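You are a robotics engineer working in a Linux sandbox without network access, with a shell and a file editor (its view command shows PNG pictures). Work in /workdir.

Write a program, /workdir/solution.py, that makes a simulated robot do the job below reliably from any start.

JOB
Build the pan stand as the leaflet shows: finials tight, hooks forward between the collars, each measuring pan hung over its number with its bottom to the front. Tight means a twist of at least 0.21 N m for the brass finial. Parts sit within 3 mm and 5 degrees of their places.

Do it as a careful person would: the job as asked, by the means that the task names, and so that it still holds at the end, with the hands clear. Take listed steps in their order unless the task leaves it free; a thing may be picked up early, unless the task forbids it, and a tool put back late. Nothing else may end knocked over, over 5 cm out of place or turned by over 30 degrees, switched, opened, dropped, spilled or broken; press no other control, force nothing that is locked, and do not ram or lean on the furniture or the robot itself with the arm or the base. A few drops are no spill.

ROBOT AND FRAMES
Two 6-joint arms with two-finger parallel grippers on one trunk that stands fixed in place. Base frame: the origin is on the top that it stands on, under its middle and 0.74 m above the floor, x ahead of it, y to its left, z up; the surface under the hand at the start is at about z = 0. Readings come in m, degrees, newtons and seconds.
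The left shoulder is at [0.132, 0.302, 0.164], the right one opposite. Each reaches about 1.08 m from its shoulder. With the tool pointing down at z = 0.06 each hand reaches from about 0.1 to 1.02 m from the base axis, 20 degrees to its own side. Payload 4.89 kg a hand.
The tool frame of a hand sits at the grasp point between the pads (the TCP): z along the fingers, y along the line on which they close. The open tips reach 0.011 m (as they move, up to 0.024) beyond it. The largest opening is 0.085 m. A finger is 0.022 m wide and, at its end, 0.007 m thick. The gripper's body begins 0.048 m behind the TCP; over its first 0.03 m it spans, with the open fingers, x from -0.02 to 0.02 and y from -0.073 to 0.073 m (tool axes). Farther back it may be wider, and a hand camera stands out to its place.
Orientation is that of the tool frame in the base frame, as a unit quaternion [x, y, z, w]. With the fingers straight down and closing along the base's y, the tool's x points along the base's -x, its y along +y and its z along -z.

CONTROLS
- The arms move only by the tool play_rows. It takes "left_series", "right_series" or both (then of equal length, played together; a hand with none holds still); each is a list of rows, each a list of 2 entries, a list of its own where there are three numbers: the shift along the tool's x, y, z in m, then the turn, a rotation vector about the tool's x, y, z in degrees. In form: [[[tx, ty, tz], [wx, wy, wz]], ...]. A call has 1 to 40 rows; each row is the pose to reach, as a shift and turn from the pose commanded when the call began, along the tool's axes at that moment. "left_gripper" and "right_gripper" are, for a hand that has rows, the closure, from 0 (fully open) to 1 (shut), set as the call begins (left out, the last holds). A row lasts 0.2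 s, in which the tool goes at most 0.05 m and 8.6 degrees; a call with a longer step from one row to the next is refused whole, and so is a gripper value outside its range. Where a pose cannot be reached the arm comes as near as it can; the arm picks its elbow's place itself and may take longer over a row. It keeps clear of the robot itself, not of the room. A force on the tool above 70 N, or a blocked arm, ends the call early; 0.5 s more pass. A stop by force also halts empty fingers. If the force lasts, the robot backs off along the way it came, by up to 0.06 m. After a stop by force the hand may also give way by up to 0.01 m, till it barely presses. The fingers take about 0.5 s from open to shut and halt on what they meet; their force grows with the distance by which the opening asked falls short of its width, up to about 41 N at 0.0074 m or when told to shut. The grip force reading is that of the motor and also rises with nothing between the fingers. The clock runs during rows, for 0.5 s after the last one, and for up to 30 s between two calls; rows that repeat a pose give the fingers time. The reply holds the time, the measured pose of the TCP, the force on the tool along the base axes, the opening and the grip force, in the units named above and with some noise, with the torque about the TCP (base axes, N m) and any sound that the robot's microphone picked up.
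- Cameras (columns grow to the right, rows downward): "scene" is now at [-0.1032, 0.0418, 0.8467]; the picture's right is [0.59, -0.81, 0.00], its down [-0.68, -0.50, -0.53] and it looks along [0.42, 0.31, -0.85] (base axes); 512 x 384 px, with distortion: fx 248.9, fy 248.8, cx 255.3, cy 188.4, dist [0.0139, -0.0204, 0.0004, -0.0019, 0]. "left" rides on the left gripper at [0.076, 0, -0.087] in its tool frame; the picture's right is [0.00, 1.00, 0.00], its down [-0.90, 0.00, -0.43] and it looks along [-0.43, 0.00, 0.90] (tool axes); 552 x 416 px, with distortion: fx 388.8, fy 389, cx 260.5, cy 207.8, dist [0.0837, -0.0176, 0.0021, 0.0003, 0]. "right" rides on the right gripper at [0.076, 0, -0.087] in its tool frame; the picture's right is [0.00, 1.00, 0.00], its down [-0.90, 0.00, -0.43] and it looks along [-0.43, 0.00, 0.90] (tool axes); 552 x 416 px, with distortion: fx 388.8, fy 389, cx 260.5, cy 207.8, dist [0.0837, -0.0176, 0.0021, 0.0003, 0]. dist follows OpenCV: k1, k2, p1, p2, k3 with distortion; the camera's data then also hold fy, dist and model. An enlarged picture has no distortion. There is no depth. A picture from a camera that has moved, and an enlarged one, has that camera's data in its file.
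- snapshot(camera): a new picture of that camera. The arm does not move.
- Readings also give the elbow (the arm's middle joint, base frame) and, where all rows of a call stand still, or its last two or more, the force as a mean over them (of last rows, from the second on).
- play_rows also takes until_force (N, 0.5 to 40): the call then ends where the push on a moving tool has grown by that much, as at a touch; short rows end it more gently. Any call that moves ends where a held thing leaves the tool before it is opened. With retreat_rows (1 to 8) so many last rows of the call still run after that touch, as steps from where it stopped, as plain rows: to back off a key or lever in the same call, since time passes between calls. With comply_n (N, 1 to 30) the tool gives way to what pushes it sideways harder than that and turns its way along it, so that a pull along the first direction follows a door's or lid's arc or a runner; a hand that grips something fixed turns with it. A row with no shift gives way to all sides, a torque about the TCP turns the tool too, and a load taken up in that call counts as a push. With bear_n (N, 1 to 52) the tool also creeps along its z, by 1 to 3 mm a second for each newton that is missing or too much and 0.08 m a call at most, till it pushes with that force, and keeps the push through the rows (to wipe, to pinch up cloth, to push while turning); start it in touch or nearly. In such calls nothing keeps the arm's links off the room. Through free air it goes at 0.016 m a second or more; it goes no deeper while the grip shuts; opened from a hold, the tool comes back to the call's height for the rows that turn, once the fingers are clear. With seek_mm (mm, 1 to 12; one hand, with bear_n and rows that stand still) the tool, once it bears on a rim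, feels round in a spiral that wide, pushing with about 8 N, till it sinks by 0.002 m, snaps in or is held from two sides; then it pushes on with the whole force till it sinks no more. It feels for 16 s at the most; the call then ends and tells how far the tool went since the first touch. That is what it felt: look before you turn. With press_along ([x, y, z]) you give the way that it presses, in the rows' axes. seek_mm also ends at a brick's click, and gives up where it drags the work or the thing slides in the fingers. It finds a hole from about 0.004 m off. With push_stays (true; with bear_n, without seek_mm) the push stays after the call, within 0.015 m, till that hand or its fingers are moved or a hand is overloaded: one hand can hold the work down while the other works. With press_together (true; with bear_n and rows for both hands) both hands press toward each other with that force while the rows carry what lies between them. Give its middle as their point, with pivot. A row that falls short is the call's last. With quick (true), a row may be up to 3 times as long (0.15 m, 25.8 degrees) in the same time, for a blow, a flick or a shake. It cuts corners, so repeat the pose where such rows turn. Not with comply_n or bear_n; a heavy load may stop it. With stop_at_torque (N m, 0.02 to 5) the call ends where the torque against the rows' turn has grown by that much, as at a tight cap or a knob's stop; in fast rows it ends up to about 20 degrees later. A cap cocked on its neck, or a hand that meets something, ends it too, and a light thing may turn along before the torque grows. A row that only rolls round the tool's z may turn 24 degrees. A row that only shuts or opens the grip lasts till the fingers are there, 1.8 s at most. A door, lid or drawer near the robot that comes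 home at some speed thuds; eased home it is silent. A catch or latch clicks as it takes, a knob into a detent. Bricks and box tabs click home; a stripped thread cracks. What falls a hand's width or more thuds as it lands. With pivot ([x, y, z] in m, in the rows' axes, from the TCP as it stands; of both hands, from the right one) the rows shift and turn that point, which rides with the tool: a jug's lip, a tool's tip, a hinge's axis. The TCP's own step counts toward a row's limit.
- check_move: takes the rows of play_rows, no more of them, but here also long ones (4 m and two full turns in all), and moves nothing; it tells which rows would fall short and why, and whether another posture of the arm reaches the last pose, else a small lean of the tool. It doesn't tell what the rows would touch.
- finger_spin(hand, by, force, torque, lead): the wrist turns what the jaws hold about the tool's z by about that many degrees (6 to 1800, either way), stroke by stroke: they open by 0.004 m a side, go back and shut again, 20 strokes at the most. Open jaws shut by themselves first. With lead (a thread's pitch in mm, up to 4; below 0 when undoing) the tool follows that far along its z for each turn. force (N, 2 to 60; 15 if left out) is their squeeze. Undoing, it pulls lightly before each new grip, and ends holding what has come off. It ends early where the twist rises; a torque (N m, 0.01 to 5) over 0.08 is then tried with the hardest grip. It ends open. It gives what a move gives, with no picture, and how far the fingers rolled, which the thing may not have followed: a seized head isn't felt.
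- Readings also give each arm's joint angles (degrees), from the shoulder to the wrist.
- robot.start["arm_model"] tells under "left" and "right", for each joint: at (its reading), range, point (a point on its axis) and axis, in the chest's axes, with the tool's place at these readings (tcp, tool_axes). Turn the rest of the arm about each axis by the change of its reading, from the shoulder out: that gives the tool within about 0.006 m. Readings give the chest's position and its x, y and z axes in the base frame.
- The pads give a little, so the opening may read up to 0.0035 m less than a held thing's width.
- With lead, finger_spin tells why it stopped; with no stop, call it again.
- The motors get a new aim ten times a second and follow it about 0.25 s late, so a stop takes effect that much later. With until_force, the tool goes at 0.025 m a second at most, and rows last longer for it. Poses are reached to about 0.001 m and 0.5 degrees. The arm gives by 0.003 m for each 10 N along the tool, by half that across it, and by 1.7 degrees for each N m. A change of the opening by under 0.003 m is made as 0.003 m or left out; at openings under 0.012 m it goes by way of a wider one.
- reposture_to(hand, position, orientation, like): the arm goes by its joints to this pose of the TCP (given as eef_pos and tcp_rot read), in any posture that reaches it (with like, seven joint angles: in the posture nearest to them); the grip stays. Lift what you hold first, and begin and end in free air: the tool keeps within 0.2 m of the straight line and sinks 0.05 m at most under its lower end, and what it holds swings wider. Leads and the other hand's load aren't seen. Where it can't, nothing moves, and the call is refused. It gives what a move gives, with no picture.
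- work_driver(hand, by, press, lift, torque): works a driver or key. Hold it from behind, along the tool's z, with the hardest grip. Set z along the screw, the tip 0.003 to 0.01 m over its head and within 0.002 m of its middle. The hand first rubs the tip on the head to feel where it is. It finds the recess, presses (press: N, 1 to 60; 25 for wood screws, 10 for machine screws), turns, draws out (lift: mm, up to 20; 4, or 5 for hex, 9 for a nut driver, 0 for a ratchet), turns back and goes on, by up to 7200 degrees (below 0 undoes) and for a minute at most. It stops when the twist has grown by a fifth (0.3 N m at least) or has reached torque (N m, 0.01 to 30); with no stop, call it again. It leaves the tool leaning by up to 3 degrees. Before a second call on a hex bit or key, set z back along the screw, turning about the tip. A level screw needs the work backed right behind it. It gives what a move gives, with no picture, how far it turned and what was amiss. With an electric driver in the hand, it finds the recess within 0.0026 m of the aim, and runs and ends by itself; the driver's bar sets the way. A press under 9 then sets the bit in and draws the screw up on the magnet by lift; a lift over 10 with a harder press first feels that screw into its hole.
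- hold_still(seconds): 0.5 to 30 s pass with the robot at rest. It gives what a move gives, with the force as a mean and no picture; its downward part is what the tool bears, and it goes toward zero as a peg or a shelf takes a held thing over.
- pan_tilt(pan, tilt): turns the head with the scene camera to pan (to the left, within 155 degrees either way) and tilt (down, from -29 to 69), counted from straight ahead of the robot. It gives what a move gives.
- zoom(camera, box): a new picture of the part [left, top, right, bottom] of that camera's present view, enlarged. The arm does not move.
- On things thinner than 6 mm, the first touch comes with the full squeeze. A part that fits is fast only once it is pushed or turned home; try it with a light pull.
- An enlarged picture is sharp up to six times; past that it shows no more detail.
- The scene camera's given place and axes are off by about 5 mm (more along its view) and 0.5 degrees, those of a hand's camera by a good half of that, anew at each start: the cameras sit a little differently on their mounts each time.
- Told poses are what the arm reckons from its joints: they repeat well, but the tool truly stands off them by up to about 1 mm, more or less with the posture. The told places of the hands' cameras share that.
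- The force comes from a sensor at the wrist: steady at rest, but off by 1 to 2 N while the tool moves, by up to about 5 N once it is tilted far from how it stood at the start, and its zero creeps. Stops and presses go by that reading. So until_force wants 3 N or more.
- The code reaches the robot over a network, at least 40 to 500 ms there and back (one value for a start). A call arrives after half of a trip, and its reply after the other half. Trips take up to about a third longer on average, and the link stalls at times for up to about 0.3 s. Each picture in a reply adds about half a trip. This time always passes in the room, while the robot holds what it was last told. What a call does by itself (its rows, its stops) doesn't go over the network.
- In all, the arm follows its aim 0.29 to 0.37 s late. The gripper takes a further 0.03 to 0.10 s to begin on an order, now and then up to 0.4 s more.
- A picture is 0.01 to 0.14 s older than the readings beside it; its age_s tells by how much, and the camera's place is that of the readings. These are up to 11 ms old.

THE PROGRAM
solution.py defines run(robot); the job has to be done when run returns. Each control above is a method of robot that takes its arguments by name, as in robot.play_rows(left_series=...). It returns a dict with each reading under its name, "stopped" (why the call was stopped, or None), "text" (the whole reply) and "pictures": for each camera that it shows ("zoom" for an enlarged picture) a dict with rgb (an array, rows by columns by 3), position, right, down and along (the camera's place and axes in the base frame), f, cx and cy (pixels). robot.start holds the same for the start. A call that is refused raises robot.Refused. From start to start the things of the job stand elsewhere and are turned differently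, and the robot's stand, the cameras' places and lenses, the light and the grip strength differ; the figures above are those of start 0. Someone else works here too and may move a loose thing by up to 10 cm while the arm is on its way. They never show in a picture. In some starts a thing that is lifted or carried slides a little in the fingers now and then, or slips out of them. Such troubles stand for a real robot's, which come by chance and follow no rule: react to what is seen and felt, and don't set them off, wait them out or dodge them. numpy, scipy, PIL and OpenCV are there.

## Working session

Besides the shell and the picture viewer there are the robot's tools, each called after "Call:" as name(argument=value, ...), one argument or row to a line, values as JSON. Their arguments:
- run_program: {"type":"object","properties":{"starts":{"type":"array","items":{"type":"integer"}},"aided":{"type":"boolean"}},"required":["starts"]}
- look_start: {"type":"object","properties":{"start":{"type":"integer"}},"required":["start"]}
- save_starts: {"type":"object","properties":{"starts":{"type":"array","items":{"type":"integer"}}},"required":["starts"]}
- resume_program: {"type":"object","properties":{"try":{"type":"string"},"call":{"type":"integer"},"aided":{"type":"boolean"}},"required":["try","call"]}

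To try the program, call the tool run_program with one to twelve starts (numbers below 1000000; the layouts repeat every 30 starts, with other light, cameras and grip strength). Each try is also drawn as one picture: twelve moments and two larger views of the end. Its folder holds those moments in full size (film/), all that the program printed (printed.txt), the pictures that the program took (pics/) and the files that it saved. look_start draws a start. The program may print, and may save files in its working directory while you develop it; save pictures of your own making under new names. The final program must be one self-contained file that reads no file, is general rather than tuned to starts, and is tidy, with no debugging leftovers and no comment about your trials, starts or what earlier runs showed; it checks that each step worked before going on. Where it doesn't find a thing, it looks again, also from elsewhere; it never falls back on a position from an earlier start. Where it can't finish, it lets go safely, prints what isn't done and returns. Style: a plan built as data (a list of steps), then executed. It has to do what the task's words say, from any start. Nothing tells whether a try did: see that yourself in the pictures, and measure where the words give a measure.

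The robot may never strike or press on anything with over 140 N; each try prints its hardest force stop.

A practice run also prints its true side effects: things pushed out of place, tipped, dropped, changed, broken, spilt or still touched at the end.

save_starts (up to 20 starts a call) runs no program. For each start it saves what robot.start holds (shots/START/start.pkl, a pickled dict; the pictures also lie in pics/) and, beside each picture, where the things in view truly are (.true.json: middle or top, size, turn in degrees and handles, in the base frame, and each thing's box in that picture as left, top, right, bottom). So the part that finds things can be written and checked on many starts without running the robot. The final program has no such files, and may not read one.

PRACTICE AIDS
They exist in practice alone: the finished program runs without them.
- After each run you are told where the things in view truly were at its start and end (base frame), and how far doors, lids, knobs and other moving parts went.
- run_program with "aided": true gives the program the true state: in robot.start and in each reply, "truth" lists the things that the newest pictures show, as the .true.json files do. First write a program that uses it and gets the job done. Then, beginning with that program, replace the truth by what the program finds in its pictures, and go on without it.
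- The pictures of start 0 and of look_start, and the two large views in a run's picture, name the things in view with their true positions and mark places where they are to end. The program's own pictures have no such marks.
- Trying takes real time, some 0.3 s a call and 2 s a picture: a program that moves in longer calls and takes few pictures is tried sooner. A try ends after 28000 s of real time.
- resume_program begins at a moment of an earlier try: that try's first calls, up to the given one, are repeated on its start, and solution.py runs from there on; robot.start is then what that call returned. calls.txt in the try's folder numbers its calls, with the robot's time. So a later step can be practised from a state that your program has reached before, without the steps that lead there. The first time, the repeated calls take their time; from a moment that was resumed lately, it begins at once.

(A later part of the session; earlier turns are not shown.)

View /workdir/pics/a.png

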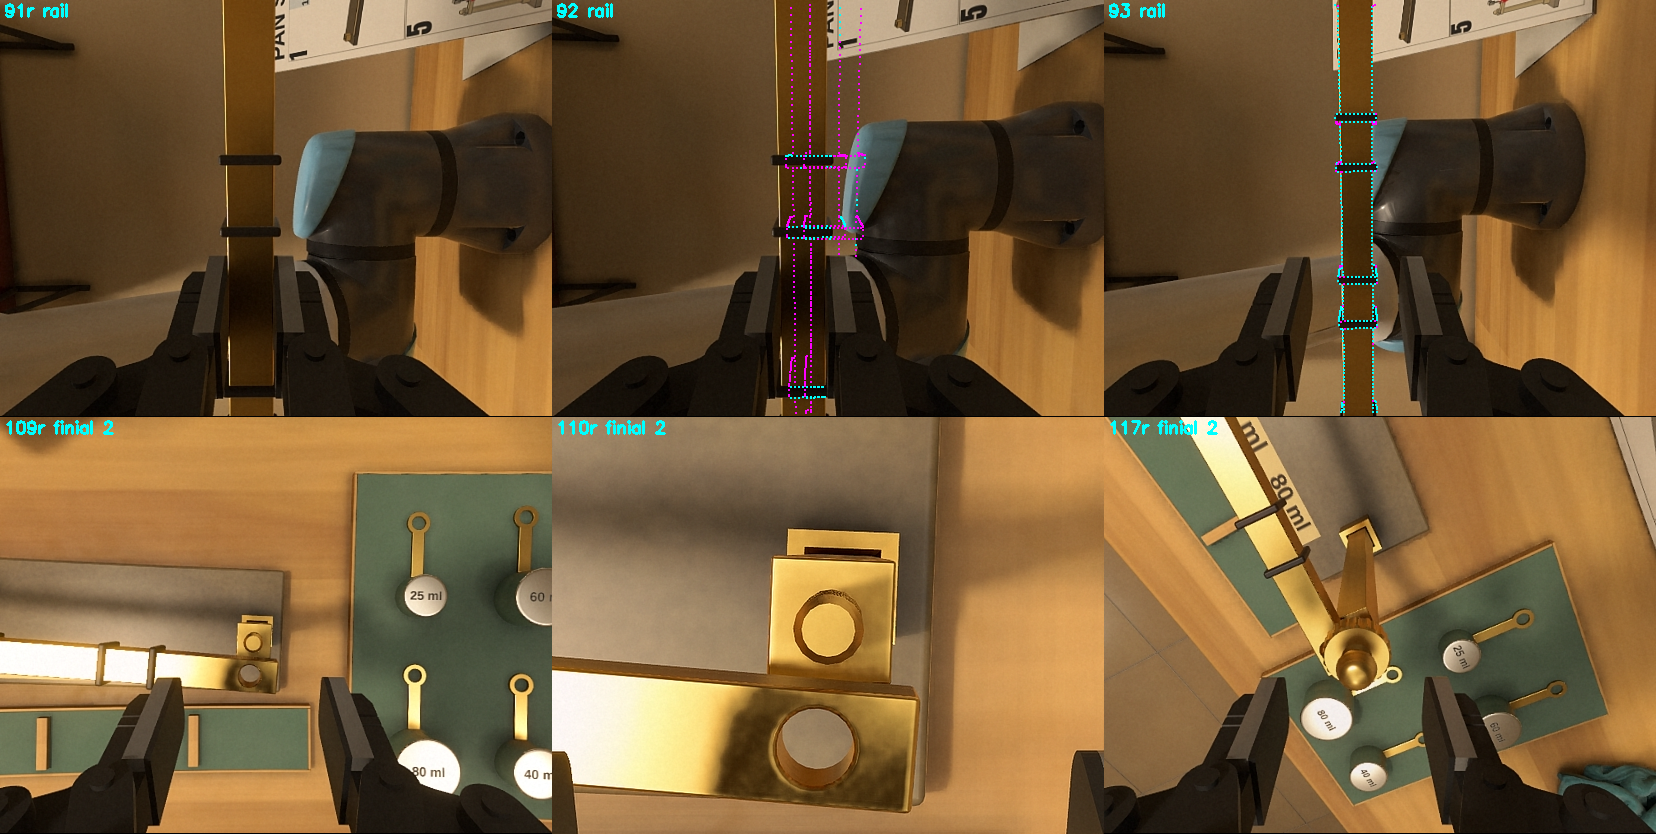

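```bash
cd /workdir; cat src/40_vision.py; cat src/50_parts.py
```

```text
# ---------------------------------------------------------------- pictures

class View:
    """A picture, its camera's pose, and the solids that stand in the way.

    With a twin, only those edges count that the twin has at the same pixels."""

    def __init__(self, picture, pose=None, screens=()):
        axes = Rotation.from_matrix(np.array([picture[k] for k in ('right', 'down', 'along')]).T).as_matrix()
        self.pose, self.screens = pose or Pose(picture['position'], axes), list(screens)
        self.f = np.array([picture['f'], picture.get('fy', picture['f'])])
        self.centre = np.array([picture['cx'], picture['cy']])
        self.dist = np.array(picture.get('dist', np.zeros(5)), float)
        self.rgb, self.twin = np.asarray(picture['rgb']), None
        self.size = np.array(self.rgb.shape[1::-1])
        smooth = cv2.GaussianBlur(self.rgb.astype(np.float32), (0, 0), 0.7)
        self.slopes = [cv2.Scharr(smooth, -1, *d, scale=1 / 32) for d in ((1, 0), (0, 1))]
        self.grain = max(float(np.median(np.linalg.norm(self.slopes[0], axis=2))), 0.7)

    def project(self, points, pose=None):
        """Pixels of points; those far outside the picture all land off it."""
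        seen = (pose or self.pose).inv() @ points
        xy = seen[..., :2] / np.maximum(seen[..., 2:], 1e-4)
        x, y = np.moveaxis(np.clip(xy, -1.1, 1.1), -1, 0)
        (k1, k2, p1, p2, k3), r2 = self.dist, x * x + y * y
        gain = 1 + r2 * (k1 + r2 * (k2 + r2 * k3))
        bent = np.stack([x * gain + 2 * p1 * x * y + p2 * (r2 + 2 * x * x),
                         y * gain + 2 * p2 * x * y + p1 * (r2 + 2 * y * y)], -1)
        return bent * self.f + self.centre

    def news(self, old):
        """How clearly (0 to 1) each pixel shows an edge that an older picture from about the same pose lacks."""
        corners = self.pose @ (0.42 * np.array([[x, y, 1] for x in (-0.5, 0.5) for y in (-0.4, 0.4)]))
        warp = cv2.getPerspectiveTransform(*(view.project(corners).astype(np.float32) for view in (old, self)))
        now, then = (np.linalg.norm(np.dstack(view.slopes), axis=2) for view in (self, old))
        then = cv2.warpPerspective(cv2.dilate(then, np.ones((3, 3))), warp, self.size.tolist(), borderValue=255)
        gain = np.maximum(now - 1.3 * then - 2 * self.grain, 0)
        return gain / (gain + 4 * self.grain)

    def bare(self, bodies):
        """A mask of the pixels that are clear of some bodies, each given by points round it."""
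        mask = np.ones(self.size[::-1], np.float32)
        for points in bodies:
            pixels = self.project(points)
            if self.inside(pixels).any():
                cv2.fillConvexPoly(mask, cv2.convexHull(pixels.astype(np.int32)), 0)
        return cv2.erode(mask, np.ones((11, 11)))

    def inside(self, pixels, margin=3):
        return np.all((pixels >= margin) & (pixels <= self.size - 1 - margin), axis=-1)

    def sample(self, image, pixels):
        return cv2.remap(image, pixels.astype(np.float32), None, cv2.INTER_LINEAR, borderMode=cv2.BORDER_REPLICATE)

    def edges(self, shape, pose):
        """The rows of the shape's outline that are in view, their pixels, the normals there,
        and by how many pixels an edge may lie off them and still count as met."""
        eye = pose.inv() @ self.pose.p
        far = max(leeway(shape, eye), 0.05)
        rows = outline(shape, eye, 4 * far / self.f[0])
        points = pose @ rows[:, :3]
        pixels = self.project(points)
        along = self.project(points + 1e-4 * rows[:, 3:6] @ pose.R.T) - pixels
        length, scale = np.linalg.norm(along, axis=1), self.f[0] / np.linalg.norm(points - self.pose.p, axis=1)
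        keep = self.inside(pixels) & (length > 5e-6 * scale)
        for screen in self.screens:
            keep &= ~screen.hides(points, self.pose.p)
        normals = along[keep, ::-1] * [1, -1] / length[keep, None]
        return rows[keep], pixels[keep], normals, np.maximum(0.00025 * scale[keep], 1)

    def steps(self, pixels, normals, reach):
        """Offsets along the normals at which the picture has a like edge, and how clear each is (0 to 1)."""
        offsets = np.arange(-np.ceil(reach) - 1, np.ceil(reach) + 1.5)
        at = pixels[:, None] + offsets[:, None] * normals[:, None]
        gx, gy = (self.sample(slope, at) for slope in self.slopes)
        nx, ny = normals[:, 0, None, None], normals[:, 1, None, None]
        across, along = np.linalg.norm(gx * nx + gy * ny, axis=2), np.linalg.norm(gx * ny - gy * nx, axis=2)
        a, b, c = across[:, :-2], across[:, 1:-1], across[:, 2:]
        peak = (b > a) & (b >= c) & self.inside(at[:, 1:-1], 1)
        strength = np.maximum(b - 1.5 * along[:, 1:-1] - self.grain, 0) * peak
        clear = (strength / (strength + 4 * self.grain)).astype(np.float32)
        if self.twin:
            clear = np.minimum(clear, cv2.dilate(self.twin.steps(pixels, normals, reach)[1], np.ones((1, 3))))
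        return offsets[1:-1] + peak * (a - c) / np.minimum(2 * (a + c - 2 * b), -1e-6), clear


def agreement(view, shape, pose):
    """For each visible point of a shape's outline, the number of its solid and how well (0 to 1) an edge meets it."""
    rows, pixels, normals, leeway = view.edges(shape, pose)
    if not len(rows):
        return np.zeros((0, 2))
    offsets, clear = view.steps(pixels, normals, 3 * leeway.max())
    return np.c_[rows[:, 6], (clear * np.exp(-0.25 * (offsets / leeway[:, None]) ** 2)).max(1)]


def support(views, shape, pose):
    """How well (0 to 1) the pictures bear out a shape at a pose; a piece that is amiss counts heavily."""
    piece, met = np.vstack([agreement(view, shape, pose) for view in views]).T
    if len(piece) < 15:
        return 0.0
    count = np.bincount(piece.astype(int))
    share = np.bincount(piece.astype(int), met) / np.maximum(count, 1)
    return float(np.exp(np.average(np.log(share + 0.02), weights=np.sqrt(count))))


def settle(starts, slope, offsets, clear, blurs):
    """Draws several states onto the nearest edges and returns the one that meets most.

    slope says how each outline point moves with the state, offsets and clear what edges lie across it."""
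    states, slope, offsets, clear = (np.array(a, np.float32) for a in (starts, slope, offsets, clear))
    products = (slope[:, :, None] * slope[:, None]).reshape(len(slope), -1)
    for k, blur in enumerate(blurs):
        miss = offsets - (states @ slope.T)[..., None]
        weight = clear ** 2 * np.exp(-0.5 * np.minimum((miss / blur) ** 2, 60))
        best = weight.argmax(2)[..., None]
        miss, weight = (np.take_along_axis(a, best, 2)[..., 0] for a in (miss, weight))
        merit = np.sqrt(weight).sum(1) - 0.002 * len(slope) * (states ** 2).sum(1)
        keep = np.argsort(-merit)[:max(len(states) * 2 // 3, 1) if k else None]
        states, miss, weight = states[keep], miss[keep], weight[keep]
        trust = weight / (blur ** 2 + 4 * miss ** 2)
        normal = (trust @ products).reshape(-1, *states.shape[1:] * 2) + np.eye(states.shape[1], dtype=np.float32)
        states = states + np.linalg.solve(normal, ((trust * miss) @ slope - states)[..., None])[..., 0]
    return states[0]


def fit(views, shape, guess, slack, mount_slack=None, spreads=(1, 0.3, 0, 0), frame=None):
    """The pose near a guess at which a shape's edges lie on those in the pictures.

    slack says how far it may be off (mm, degrees) along and about the base's axes, or those of a frame.
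    With mount_slack the cameras' poses get one shared correction too, which is left in the views."""
    pose = frame or Pose(guess.p)
    local = pose.inv() @ guess
    shape = [solid.placed(local) for solid in shape]
    slack = np.r_[slack, np.zeros(6) if mount_slack is None else mount_slack]
    ways, cameras = np.diag(slack)[slack > 0], [view.pose for view in views]
    state, dice = np.zeros(len(ways)), np.random.default_rng(0)
    for spread in spreads:
        found = []
        for view, camera in zip(views, cameras):
            now = state @ ways
            rows, pixels, normals, leeway = view.edges(shape, pose.nudged(now[:6]))
            if spread:
                rows, pixels, normals, leeway = (a[::1 + len(a) * len(views) // 600] for a in (rows, pixels, normals, leeway))
            if not len(rows):
                continue
            moved = [view.project(pose.nudged(s[:6]) @ rows[:, :3], camera.nudged(s[6:])) for s in now + 0.001 * ways]
            slope = ((moved - pixels) * normals).sum(2).T / 0.001
            reach = np.minimum(4 * leeway + 2 * spread * np.linalg.norm(slope, axis=1), 110)
            offsets, clear = view.steps(pixels, normals, reach.max())
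            clearest = np.argsort(-clear * (np.abs(offsets) < reach[:, None]), axis=1)[:, :8]
            offsets, clear = (np.take_along_axis(a, clearest, 1) for a in (offsets, clear))
            found.append((slope / leeway[:, None], (offsets + (slope @ state)[:, None]) / leeway[:, None], clear))
        if not found:
            break
        starts = state + spread * dice.normal(size=(1 + int(160 * spread), len(ways)))
        starts[0] = state
        state = settle(starts, *(np.vstack(a) for a in zip(*found)),
                       (6, 4, 3, 2, 1.5, 1.2, 1, 1) if spread else (1.5, 1.2, 1, 1, 1))
        for view, camera in zip(views, cameras):
            view.pose = camera.nudged((state @ ways)[6:])
    return pose.nudged((state @ ways)[:6]) @ local


def finger_screens(tool, opening):
    """What the fingers hide from the hand's camera."""
    y, tip = opening * 500, finger_tip(opening) * 1000
    solids = [block([-12, s * (y - 1), tip + 1], [12, s * (y + 9), tip - 45]) for s in (-1, 1)]
    solids += [block([-15, s * (y + 2), tip - 12], [15, s * (y + 15), tip - 70]) for s in (-1, 1)]
    solids += [block([-20, s * (y + 4), tip - 32], [20, s * (y + 35), tip - 70]) for s in (-1, 1)]
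    return [solid.placed(tool) for solid in solids]


TURNS = 12


class Scanner:
    """Matches shapes against the edges in pictures, on a grid within reach (along x, y) of a frame's origin."""

    def __init__(self, views, frame, reach, size, cell):
        self.views, self.frame, self.cell, self.levels = views, frame, cell, {}
        self.pad = int(size / cell) + 2
        self.counts = [int(r / cell) for r in np.broadcast_to(reach, 2)]

    def maps(self, level):
        """For each of TURNS directions, how clearly the pictures show such an edge near each cell of a level."""
        if level not in self.levels:
            fine = [self.cell * np.arange(-n - self.pad, n + self.pad + 0.1, 0.5) for n in self.counts]
            grid = np.stack([*np.meshgrid(*fine, indexing='ij'), np.full([len(a) for a in fine], level)], -1)
            maps = np.zeros((TURNS, *grid[::2, ::2].shape[:2]), np.float32)
            for view in self.views:
                pixels = view.project(self.frame @ grid)
                image = cv2.GaussianBlur(view.sample(view.rgb, pixels).astype(np.float32), (0, 0), 0.8)
                gy, gx = (cv2.Scharr(image, -1, *d, scale=1 / 32) for d in ((1, 0), (0, 1)))
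                c, s = (gx * gx - gy * gy).sum(2), 2 * (gx * gy).sum(2)
                size = np.hypot(c, s) + 1e-6
                strength = np.maximum(np.sqrt(size) - view.grain, 0) * view.inside(pixels)
                clear = strength / (strength + 5 * view.grain)
                for k in range(TURNS):
                    cos, sin = float(np.cos(2 * np.pi * k / TURNS)), float(np.sin(2 * np.pi * k / TURNS))
                    like = clear * np.maximum(-(c * cos + s * sin) / size, 0) ** 4
                    maps[k] = np.maximum(maps[k], cv2.dilate(like, np.ones((3, 3)))[::2, ::2])
            self.levels[level] = maps - 0.7 * cv2.blur(maps.mean(0), (5, 5))
        return self.levels[level]

    def scan(self, shape, yaws, count, lie=Pose()):
        """Merits and poses of the likeliest places for a shape that lies in a given way, seen along the frame's z."""
        rows = outline([solid.placed(lie) for solid in shape], 50 * Z, 1.5 * self.cell)
        rows = rows[np.abs(rows[:, 5]) < 0.8]
        levels, (nx, ny) = np.round(rows[:, 2] / (3 * self.cell)), self.counts
        scores = np.zeros((len(yaws), 2 * nx + 1, 2 * ny + 1), np.float32)
        for level in np.unique(levels):
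            part, maps = rows[levels == level], self.maps(3 * self.cell * level)
            for score, yaw in zip(scores, yaws):
                cells = np.round(part[:, :3] @ turn(Z, yaw).T / self.cell).astype(int) + self.pad
                kinds = np.round((np.degrees(np.arctan2(part[:, 4], part[:, 3])) + yaw) / 180 * TURNS).astype(int) % TURNS
                for (i, j, _), k in zip(cells.tolist(), kinds.tolist()):
                    score += maps[k, i:i + 2 * nx + 1, j:j + 2 * ny + 1]
        found = []
        for _ in range(count):
            k, i, j = np.unravel_index(scores.argmax(), scores.shape)
            found.append((scores[k, i, j] / np.sqrt(len(rows)),
                          self.frame @ flat([(i - nx) * self.cell, (j - ny) * self.cell, 0], yaws[k]) @ lie))
            scores[np.abs(wrap(np.array(yaws) - yaws[k])) < 20, max(i - 4, 0):i + 5, max(j - 4, 0):j + 5] = -np.inf
        return found


# ---------------------------------------------------------------- the parts (shapes in mm, places in m)

def square(x, y, half, low, high):
    return block([x - half, y - half, low], [x + half, y + half, high])


def circle(centre, radius, axis=Z):
    return rod(centre, centre, radius, axis)


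def mat(a, b):
    return [block([-a, -b, 12], [a, b, 12]), block([-a - 3, -b - 3, 0], [a + 3, b + 3, 11.9], drawn=False)]


def pan(radius, depth):
    """Origin in the middle of the bottom's outside, z out of it, x along the handle."""
    ring, face = radius + HANDLE, 3 - depth
    return [circle([0, 0, 0], radius - 0.7), rod([0, 0, -depth], [0, 0, -0.8], radius),
            block([radius - 1, -5.5, -depth + 0.1], [ring - 8, 5.5, face - 0.1]),
            rod([ring, 0, -depth], [ring, 0, face], 10.7), circle([ring, 0, face], 6.7), circle([ring, 0, -depth], 6.7)]


HANDLE = 51.9
SOCKETS = (-160, 160)
FLOOR = 0.0213
SEATS = (-108, -36, 36, 108)
WIRE = np.array([[10.5, 0, -14.7], [10.5, 0, -41.7], [21, 0, -49.6], [36.1, 0, -37.6]])
PANS = {'25 ml pan': (19.5, 24.1), '40 ml pan': (22.4, 28.7), '60 ml pan': (25.4, 32.8), '80 ml pan': (28.6, 34.5)}

FOOT_MARKS = [block([34, -145, 22.2], [54.2, 145, 22.2])] + \
             [s for y in SOCKETS for s in (square(0, y, 14.1, 22, 47), square(0, y, 9.6, 47, 47))]
FOOT = [block([-59.7, -184.5, 0], [59.7, 184.5, 21.5])] + FOOT_MARKS
POST = [square(0, 0, 8, 0, 200), rod([0, 0, 199], [0, 0, 220.4], 3.95), circle([0, 0, 222], 3)]
BAR = [block([-6.85, -171.8, -6.85], [6.85, 171.8, 6.85])] + \
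      [block([-8.75, y + d - 1.7, -8.75], [8.75, y + d + 1.7, 8.75]) for y in SEATS for d in (-10.5, 10.5)]
HOLES = [circle([0, y, z], 4.9) for y in SOCKETS for z in (-7, 7)] + [block([-7, -172, -7], [7, 172, 7], drawn=False)]
FINIAL = [rod([0, 0, 4.3], [0, 0, 14.6], 13.1), ball([0, 0, 23.7], 7.7), rod([0, 0, 0], [0, 0, 4.5], 7.5), circle([0, 0, 0], 4),
          rod([0, 0, 14], [0, 0, 19], 5, drawn=False)]
HOOK = [block([-9.4, -6.85, -2], [9.4, 6.85, 0]), block([7.4, -6.8, -22.3], [10, 6.8, -0.5]),
        block([-10, -6.8, -14.4], [-7.4, 6.8, -0.5])] + [rod(a, b, 1.1) for a, b in zip(WIRE, WIRE[1:])]
HOOK_BOARD = mat(135, 115) + [block([-7, -100, 59], [7, 100, 72.8])] + \
             [solid for s in (-1, 1) for solid in (block([-10, s * 100, 12], [10, s * 107.6, 73]), square(-100, s * 50, 14, 12, 36))]
PAN_BOARD = mat(165, 110)
RAIL_BOARD = mat(30, 185) + [block([-25, y - 5, 12], [25, y + 5, 18]) for y in (-72, 72)]


class Part:
    """A thing on the table: its shape, how it is told from others, how it can lie, and where it is.

    levels, yaws and cell set the grid on which it is sought as it lies at first, slack how far a fit may move it.
    likes are the turns that leave it as it is. pinches are pairs of points (mm) that the pads can press.
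    lies are the ways to set it down, the most useful first, each with the lean from which it settles into it."""

    def __init__(self, name, shape, telling=None, enough=0.4, levels=(0,), yaws=range(-40, 41, 2), cell=0.004,
                 slack=(8, 8, 1, 0.3, 0.3, 3), likes=(np.eye(3),), pinches=(), lies=()):
        self.name, self.shape, self.telling, self.enough = name, shape, telling, enough
        self.levels, self.yaws, self.cell, self.slack = levels, list(yaws), cell, slack
        self.likes, self.pinches, self.lies = np.array(likes), np.array(pinches) / 1000, list(lies)
        self.skin = np.vstack([solid.edges(np.array([50, 0.3, 0]), 0.004) for solid in shape])[:, :3]
        self.top, self.middle = self.skin[:, 2].max(), (self.skin.min(0) + self.skin.max(0)) / 2
        self.size = np.linalg.norm(self.skin - self.middle, axis=1).max()
        self.base = self.local = self.origin = None
        self.rivals, self.likely, self.tries = [], [], 0

    @property
    def pose(self):
        return self.base.pose @ self.local if self.base else self.local

    @pose.setter
    def pose(self, pose):
        self.local = self.base.pose.inv() @ pose if self.base else pose

    def rest(self, base, local):
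        """Lets the part ride on another one (or on none) at a pose in that one's frame."""
        self.base, self.local = base, local

    def lose(self):
        self.rest(None, None)

    def solids(self, pose=None):
        return [solid.placed(pose or self.pose) for solid in self.shape if solid.half.min() > 0]

    def score(self, views, pose):
        whole = support(views, self.shape, pose)
        return whole if self.telling is None else min(whole, support(views, self.telling, pose))

    def unshifted(self, views, pose):
        """The best of a pose and, for the rail, those at which its collars are mistaken for one another."""
        if self.shape is not BAR:
            return pose
        return max((pose @ Pose(y / 1000 * Y) for y in (0, 21, -21, 51, -51, 72, -72, 93, -93)), key=lambda pose: self.score(views, pose))

    def sights(self):
        """Directions from which the part looks different, some 14 degrees apart."""
        z, a = np.linspace(1, -1, 1500), 2.4 * np.arange(1500)
        kept = np.zeros((0, 3))
        for way in np.c_[np.sqrt(1 - z * z) * np.cos(a), np.sqrt(1 - z * z) * np.sin(a), z]:
            if not np.any(self.likes @ way @ kept.T > 0.97):
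                kept = np.vstack([kept, way])
        return kept


def across(middle, way, width):
    return [np.add(middle, side * width / 2 * np.asarray(way)) for side in (-1, 1)]


def kit():
    """All the things of the job, by name."""
    quarters, outward = range(0, 360, 90), turn(Y, 90)
    parts = [Part('foot', FOOT, slack=(8, 8, 0, 0, 0, 3)), Part('hook board', HOOK_BOARD, enough=0.35),
             Part('pan board', PAN_BOARD, enough=0.6), Part('rail board', RAIL_BOARD)]
    parts += [Part('rail', BAR, enough=0.3, levels=(0.009, 0.027), yaws=np.arange(-90, 90, 1.5), cell=0.002,
                   slack=(8, 8, 8, 3, 3, 3), likes=[turn(Y, a) @ turn(X, b) for a in quarters for b in (0, 180)],
                   pinches=[across([0, y, 0], way, 14) for y in (0, -65, 65) for way in (X, Z)], lies=[(np.eye(3), 10)])]
    parts += [Part('post %d' % k, POST, enough=0.35, levels=(0.012,), yaws=range(-45, 45, 6), cell=0.001,
                   slack=(2, 2, 0, 1.5, 1.5, 3), likes=[turn(Z, a) for a in quarters],
                   pinches=[across([0, 0, z], way, 16) for z in (104, 135, 75) for way in (Y, X)],
                   lies=[(outward.T, 10)]) for k in (1, 2)]
    parts += [Part('finial %d' % k, FINIAL, enough=0.42, levels=(0.012, 0), yaws=[0], cell=0.002,
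                   slack=(5, 5, 0, 0, 0, 0), likes=[turn(Z, a) for a in range(0, 360, 3)],
                   pinches=[across([0, 0, 11], turn(Z, a) @ Y, 27.5) for a in (0, 30, -30, 60, -60, 90)]
                   + [across([0, 0, 15.7], Z, 31.4), across([0, 0, 26], Y, 15.4)],
                   lies=[(np.eye(3), 14), (turn(Y, 120) @ turn(Z, 180), 30)]) for k in (1, 2)]
    parts += [Part('hook %d' % k, HOOK, enough=0.25, levels=(0.075,), yaws=range(-20, 21, 4), cell=0.001,
                   slack=(2, 4, 0, 0.3, 1, 2),
                   pinches=[across([0, 0, -6], X, 20), across([0, 0, -7], Y, 14), [[-10, 0, -14.4], [10, 0, 0]]]
                   + [[[x, 0, 0], [22, 0, -51]] for x in (-10, 10)],
                   lies=[(outward @ turn(Z, a), 55) for a in (90, -90)]) for k in (1, 2, 3, 4)]
    pans = [Part(name, pan(radius, depth), pan(radius, depth)[:2], 0.38, (depth / 1000 + 0.012, depth / 1000),
                 range(0, 360, 4), 0.002, (5, 5, 0, 0, 0, 4),
                 pinches=[across([0, 0, -0.4 * depth], turn(Z, a) @ Y, 2 * radius) for a in range(0, 180, 20)]
                 + [across([0, 0, -depth / 2], Z, depth), across([radius + 20, 0, 1.5 - depth], Y, 11)],
                 lies=[(turn(Z, 180), 40)] + [(outward @ turn(Z, a), 15) for a in (80, -80, 115, -115)] + [(turn(Z, 90) @ turn(X, 180), 30)])
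            for name, (radius, depth) in PANS.items()]
    for part in pans:
        part.rivals = [other for other in pans if other is not part]
    return {part.name: part for part in parts + pans}
```

```bash
cd /workdir; for f in runs/03[0-9]*/notes.txt runs/04*/notes.txt; do awk -v F=$(basename $(dirname $f)) '/^== /{s=$3} /^   inspect/{if(s=="rail") ins=$0} /^   peck/{n++; last=$0} /^   refit rail /{if(s=="rail"&&n>0){print F,n,ins,"|",$0; n=0}}' $f; done | sed 's/  */ /g; s/inspect [0-9]* //; s/refit rail \[[0-9]*\]//' | cut -c1-190
```

```text
034_start100 2 [0.54 0.43 0.34 0.42 0.54] [ 0.1 0.4 -0.4] mm [ 0.02 0.01 -0.18] deg |  0.68 [-0.2 -1. 0. ] mm [-0.14 0. 0. ] deg
034_start104 2 [0.6 0.59 0.48 0.38 0.6 ] [-0.2 0.4 -0.3] mm [-0.14 -0.03 -0.71] deg |  0.66 [0.8 0.4 0. ] mm [0.05 0. 0. ] deg
034_start105 1 [0.75 0.74 0.74 0.52 0.75] [-0.4 -0.2 -2.9] mm [-0.06 -0.03 1. ] deg |  0.76 [-0.2 0.9 0. ] mm [0.12 0. 0. ] deg
034_start90 1 [0.6 0.56 0.56 0.45 0.6 ] [-0.1 0.1 -0. ] mm [-0.11 0.03 -0.56] deg |  0.69 [1.3 0.9 0. ] mm [0.18 0. 0. ] deg
034_start91 1 [0.71 0.7 0.54 0.54 0.71] [ 0. 0.1 -0.4] mm [-0.07 -0.03 -1.4 ] deg |  0.71 [0.5 0.6 0. ] mm [0.12 0. 0. ] deg
034_start92 1 [0.61 0.62 0.62 0.36 0.61] [-0.1 0.3 -2.1] mm [-0.08 0. 0.86] deg |  0.70 [ 0.7 -0.7 0. ] mm [0.08 0. 0. ] deg
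034_start94 3 [0.5 0.43 0.38 0.38 0.5 ] [ 0. 1.1 -1. ] mm [ 0.23 0. -1.29] deg |  0.66 [ 0.8 -0.5 0. ] mm [0.08 0. 0. ] deg
034_start95 10 [0.57 0.1 0.09 0.03 0.57] [-1.3 -0.3 -0.1] mm [ 2.15 0.03 -0.04] deg |  0.49 [ 0.6 -0.8 0. ] mm [0.34 0. 0. ] deg
034_start96 1 [0.69 0.67 0.56 0.62 0.69] [-0.1 0.3 -0.7] mm [-0.14 0. -1.48] deg |  0.75 [ 0.9 -0.3 0. ] mm [0.25 0. 0. ] deg
034_start99 1 [0.63 0.63 0.55 0.45 0.63] [-0.2 0.2 0.2] mm [-0.06 0.05 0.47] deg |  0.71 [ 0.4 -0.6 0. ] mm [0.26 0. 0. ] deg
035_start107 11 [0.74 0.11 0.07 0.74] [-2. -0.9 -0.1] mm [ 1.89 0.06 -0.02] deg |  0.63 [3.8 0.1 0. ] mm [-0.39 0. 0. ] deg
035_start108 2 [0.63 0.66 0.48 0.63] [-0. 0.5 0.3] mm [ 0.1 -0.02 1.22] deg |  0.68 [1.1 0. 0. ] mm [0.26 0. 0. ] deg
035_start109 1 [0.63 0.63 0.44 0.63] [-0.2 -0.6 -0.4] mm [ 0.02 -0.02 -1.29] deg |  0.65 [0.9 0.5 0. ] mm [0.23 0. 0. ] deg
035_start110 1 [0.68 0.68 0.5 0.68] [-0.1 0.4 -0.9] mm [-0. -0.03 1.23] deg |  0.67 [1.4 0.4 0. ] mm [0.14 0. 0. ] deg
035_start111 1 [0.58 0.59 0.53 0.58] [ 0.3 0.2 -0.3] mm [0.05 0.04 0.49] deg |  0.62 [ 0.7 -1.2 0. ] mm [0.04 0. 0. ] deg
035_start112 2 [0.75 0.66 0.6 0.75] [-0.2 0.2 -0.1] mm [-0.34 0.02 1.28] deg |  0.67 [ 1.2 -1. 0. ] mm [0.23 0. 0. ] deg
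035_start113 1 [0.56 0.25 0.07 0.56] [-1.1 0.6 -0.7] mm [0.27 0.13 0.12] deg |  0.54 [-0.2 0.4 0. ] mm [0.32 0. 0. ] deg
035_start114 1 [0.69 0.69 0.68 0.69] [ 0.1 -0.5 -4. ] mm [-0.12 0. -1.29] deg |  0.73 [ 0.2 -0.3 0. ] mm [-0.01 0. 0. ] deg
035_start115 1 [0.74 0.74 0.59 0.74] [ 0.2 0. -0.3] mm [-0.24 0.03 -1.86] deg |  0.73 [-0.1 0.3 0. ] mm [0.02 0. 0. ] deg
035_start116 1 [0.6 0.6 0.52 0.6 ] [0.3 0. 0.2] mm [-0.22 0.05 -1.24] deg |  0.69 [0.8 1.2 0. ] mm [0.08 0. 0. ] deg
035_start117 2 [0.61 0.59 0.45 0.61] [ 0.1 -0.2 -0.6] mm [ 0.04 -0. -0.89] deg |  0.68 [0.4 0.7 0. ] mm [0.37 0. 0. ] deg
035_start118 4 [0.55 0.11 0.07 0.55] [-1.9 -1.7 -0.5] mm [ 0.12 0.1 -0.21] deg |  0.40 [-1.1 -0.9 0. ] mm [0.44 0. 0. ] deg
036_start120 1 [0.6 0.47 0.39 0.6 ] [ 0.3 -0.1 -0.3] mm [ 0.03 0.05 -2.1 ] deg |  0.73 [-0.1 0.4 0. ] mm [0.07 0. 0. ] deg
036_start123 1 [0.65 0.66 0.65 0.65] [ 0. 0.3 -0.5] mm [-0.08 -0.06 0.83] deg |  0.72 [0.9 0.7 0. ] mm [-0.04 0. 0. ] deg
036_start128 2 [0.68 0.68 0.53 0.68] [ 0.2 -1.1 -1.1] mm [ 0.03 0.03 -1.2 ] deg |  0.68 [1.2 0.3 0. ] mm [0.11 0. 0. ] deg
036_start131 2 [0.74 0.73 0.53 0.74] [-0.1 0.3 -0.6] mm [-0.02 -0.02 1.22] deg |  0.73 [-0.4 -0.3 0. ] mm [-0.17 0. 0. ] deg
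036_start137 9 [0.55 0.11 0.07 0.55] [-2.9 0.9 0.1] mm [0.39 0.12 0.04] deg |  0.66 [-0.8 0.5 0. ] mm [-0.3 0. 0. ] deg
037_start138 2 [0.73 0.73 0.73 0.73] [-0.3 -0.2 -3.6] mm [-0.09 -0.05 0.92] deg |  0.71 [0.3 0.9 0. ] mm [0.18 0. 0. ] deg
037_start139 3 [0.73 0.73 0.54 0.73] [ 0.1 -0.8 -0.5] mm [-0.01 0.06 -1.4 ] deg |  0.65 [0.8 1. 0. ] mm [0.17 0. 0. ] deg
037_start140 1 [0.69 0.68 0.32 0.69] [-0.1 0.2 -0.1] mm [-0.16 0. 1.38] deg |  0.67 [ 0.5 -0.3 0. ] mm [0.53 0. 0. ] deg
037_start141 2 [0.66 0.66 0.64 0.66] [ 0.3 -0.9 -3.6] mm [-0.17 0.02 -0.7 ] deg |  0.66 [-0.2 -0. 0. ] mm [0.34 0. 0. ] deg
037_start142 16 [0.68 0.66 0.57 0.68] [ 0.1 0.5 -0.1] mm [-0.14 -0.05 1.3 ] deg |  0.70 [0.3 0. 0. ] mm [0.23 0. 0. ] deg
037_start145 1 [0.53 0.53 0.49 0.53] [ 0.2 -0.6 0.1] mm [-0.17 -0.02 -1.49] deg |  0.64 [0.3 0.8 0. ] mm [-0.1 0. 0. ] deg
037_start146 1 [0.72 0.71 0.61 0.72] [-0.1 -0.7 -0.9] mm [-0.16 -0.01 -1.82] deg |  0.69 [-0.3 0.6 0. ] mm [0.37 0. 0. ] deg
037_start147 1 [0.59 0.57 0.38 0.59] [-0.1 -0.7 -1. ] mm [-0.14 -0.04 -1.43] deg |  0.64 [0.1 0.4 0. ] mm [0.16 0. 0. ] deg
037_start148 2 [0.64 0.15 0.08 0.64] [-1.7 -1.8 0. ] mm [ 0.46 0.1 -0.15] deg |  0.67 [-1.8 -0.9 0. ] mm [0.45 0. 0. ] deg
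037_start149 1 [0.72 0.72 0.51 0.72] [-0. -0.6 -0.3] mm [ 0.09 -0.04 -1.49] deg |  0.73 [0.4 0.8 0. ] mm [0.03 0. 0. ] deg
038_start150 1 [0.56 0.55 0.49 0.56] [ 0.2 0.6 -0.8] mm [ 0.12 0.03 -1.59] deg |  0.70 [ 0.7 -0.1 0. ] mm [0.02 0. 0. ] deg
038_start152 2 [0.64 0.64 0.45 0.64] [-0.3 1.3 0.3] mm [-0.03 0.03 0.96] deg |  0.70 [-0.2 -1.2 0. ] mm [0.08 0. 0. ] deg
038_start155 15 [0.62 0.11 0.07 0.62] [-0.7 -0.7 -0.1] mm [2.17 0.07 0.11] deg |  0.54 [ 3.5 -1.4 0. ] mm [-0.35 0. 0. ] deg
039_start150 1 [0.65 0.65 0.36 0.65] [ 0. -0.9 -0.8] mm [-0.21 -0.02 -1.33] deg |  0.70 [1.1 0.1 0. ] mm [0.43 0. 0. ] deg
039_start151 1 [0.64 0.67 0.57 0.64] [-0.3 -0.8 -0.1] mm [-0.06 -0.05 -1.56] deg |  0.72 [ 0.2 -0.2 0. ] mm [0.2 0. 0. ] deg
039_start152 1 [0.63 0.63 0.63 0.63] [ 0.1 -0.3 0.4] mm [0.07 0.06 0.63] deg |  0.68 [ 0.1 -0.9 0. ] mm [0.2 0. 0. ] deg
039_start153 1 [0.57 0.57 0.57 0.57] [ 0.1 0.5 -0.5] mm [ 0.02 -0.03 -0.17] deg |  0.65 [ 0.7 -0.4 0. ] mm [-0.05 0. 0. ] deg
039_start154 1 [0.69 0.69 0.49 0.69] [ 0. 0.1 -1.4] mm [-0.07 0. -0.87] deg |  0.72 [0.8 0.4 0. ] mm [0.12 0. 0. ] deg
039_start155 72 [0.62 0.11 0.07 0.62] [-0.1 -0.3 -0.2] mm [0.93 0.07 0.28] deg |  0.54 [-1.6 -0.2 0. ] mm [0.07 0. 0. ] deg
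039_start156 2 [0.73 0.71 0.52 0.73] [ 0. -0.6 0.4] mm [-0.07 0. -1.43] deg |  0.73 [-0.1 0.4 0. ] mm [0.34 0. 0. ] deg
039_start157 1 [0.72 0.71 0.34 0.72] [ 0.3 -0.4 -1.3] mm [-0.1 -0. -1.15] deg |  0.65 [0.6 0.6 0. ] mm [0.02 0. 0. ] deg
039_start158 1 [0.67 0.56 0.46 0.67] [-0.1 -0.9 1.1] mm [-0.05 -0.03 -0.03] deg |  0.73 [0.8 0.2 0. ] mm [0.09 0. 0. ] deg
039_start159 1 [0.69 0.7 0.52 0.69] [ 0.1 0.2 -1.1] mm [-0.15 0. -1.68] deg |  0.74 [0.6 0.5 0. ] mm [0.06 0. 0. ] deg
039_start160 5 [0.59 0.59 0.49 0.59] [ 0.1 -0.2 -0.8] mm [-0.15 -0.04 -1.33] deg |  0.65 [1.1 0.6 0. ] mm [0.1 0. 0. ] deg
039_start161 1 [0.61 0.6 0.52 0.61] [ 0.1 0.7 -0.7] mm [-0.15 -0.01 1.48] deg |  0.74 [0.7 0.7 0. ] mm [0.12 0. 0. ] deg
040_start162 8 [0.72 0.71 0.56 0.72] [-0. 0.7 -1.3] mm [ 0.04 -0.03 1.49] deg |  0.71 [ 0.3 -0. 0. ] mm [0.36 0. 0. ] deg
040_start164 1 [0.71 0.69 0.59 0.71] [-0.4 -0.5 -0.2] mm [-0.09 -0. -1.73] deg |  0.77 [ 0.3 -0.4 0. ] mm [0.25 0. 0. ] deg
040_start165 2 [0.66 0.65 0.47 0.66] [-0.2 -0.9 -0.5] mm [-0.13 -0.01 0.82] deg |  0.67 [ 0.7 -0.1 0. ] mm [0.01 0. 0. ] deg
040_start166 1 [0.64 0.64 0.49 0.64] [ 0. 0.5 -0.4] mm [-0.15 0.02 1.29] deg |  0.69 [1.2 0.3 0. ] mm [0.3 0. 0. ] deg
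040_start167 17 [0.72 0.11 0.08 0.72] [-0.2 -0.3 -0.3] mm [ 1.04 0.1 -0.06] deg |  0.66 [0.9 0.5 0. ] mm [-0.17 0. 0. ] deg
040_start168 1 [0.7 0.69 0.53 0.7 ] [-0.2 2.2 0.3] mm [ 0.01 -0.05 1.69] deg |  0.70 [ 0.2 -0.4 0. ] mm [0.3 0. 0. ] deg
040_start169 5 [0.62 0.61 0.44 0.62] [ 0.1 -0.7 -0.8] mm [ 0.14 0.03 -0.55] deg |  0.67 [0.5 0.6 0. ] mm [-0.04 0. 0. ] deg
040_start170 1 [0.6 0.62 0.48 0.6 ] [-0.1 0.3 -0.7] mm [-0.02 0.01 1.47] deg |  0.71 [ 0.4 -0.8 0. ] mm [0.33 0. 0. ] deg
040_start171 1 [0.69 0.69 0.51 0.69] [ 0. -0.6 -1. ] mm [-0.26 -0.01 -1.35] deg |  0.71 [0.8 0.1 0. ] mm [0.11 0. 0. ] deg
040_start172 1 [0.62 0.61 0.35 0.62] [ 0.1 0.7 -1.2] mm [-0.17 0.03 1.51] deg |  0.65 [0.7 0. 0. ] mm [0.27 0. 0. ] deg
040_start173 20 [0.64 0.11 0.09 0.64] [-0.4 0.3 -0.3] mm [-1.54 0.08 -0.02] deg |  0.51 [-0.9 -0.5 0. ] mm [0.12 0. 0. ] deg
041_start174 1 [0.72 0.72 0.54 0.72] [-0.1 -0.4 -1. ] mm [ 0.12 -0.02 -1.54] deg |  0.74 [ 1.1 -0.1 0. ] mm [0.22 0. 0. ] deg
041_start175 1 [0.74 0.76 0.53 0.74] [ 0.2 -0.3 -0.1] mm [-0.25 0.01 -1.62] deg |  0.75 [0.6 0.4 0. ] mm [0.02 0. 0. ] deg
041_start176 1 [0.74 0.71 0.57 0.74] [ 0.2 -0.8 0.3] mm [ 0.06 0.03 -1.69] deg |  0.75 [-1.3 0.6 0. ] mm [-0.06 0. 0. ] deg
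041_start177 1 [0.72 0.71 0.57 0.72] [-0.2 -0.2 -0.2] mm [-0.16 -0.01 -1.6 ] deg |  0.74 [0.8 0.6 0. ] mm [0.22 0. 0. ] deg
041_start178 22 [0.71 0.18 0.09 0.71] [-0.9 -0.7 -0. ] mm [2.08 0.03 0.03] deg |  0.63 [ 4. -0.5 0. ] mm [-0.37 0. 0. ] deg
041_start179 1 [0.59 0.58 0.44 0.59] [ 0.1 -0.6 -0.6] mm [-0.03 0.05 -1.61] deg |  0.72 [-0.1 -0.3 0. ] mm [0.17 0. 0. ] deg
041_start180 1 [0.6 0.46 0.4 0.6 ] [ 0.1 -0.7 0.1] mm [-0.03 0.04 -1.8 ] deg |  0.74 [-0.2 0.2 0. ] mm [0.19 0. 0. ] deg
041_start181 5 [0.68 0.69 0.52 0.68] [-0.1 -0.6 0.1] mm [-0.13 -0.01 -1.25] deg |  0.72 [ 1.5 -0.5 0. ] mm [0.18 0. 0. ] deg
041_start182 1 [0.7 0.7 0.5 0.7] [ 0.1 -0.5 -0.6] mm [-0.02 0. 0.9 ] deg |  0.70 [ 1.1 -1. 0. ] mm [0.11 0. 0. ] deg
041_start183 1 [0.61 0.61 0.56 0.61] [ 0.2 -0.2 0.1] mm [0.09 0.01 0.72] deg |  0.63 [ 0.1 -0.9 0. ] mm [-0.07 0. 0. ] deg
041_start184 1 [0.53 0.53 0.45 0.53] [-0.2 -0.6 -1.7] mm [-0.09 -0.05 -1.13] deg |  0.68 [ 0.9 -0.2 0. ] mm [0.24 0. 0. ] deg
041_start193 1 [0.76 0.74 0.57 0.76] [-0.3 1.2 -0.4] mm [-0.01 -0.01 1.41] deg |  0.69 [ 0.4 -0.4 0. ] mm [-0. 0. 0.] deg
```

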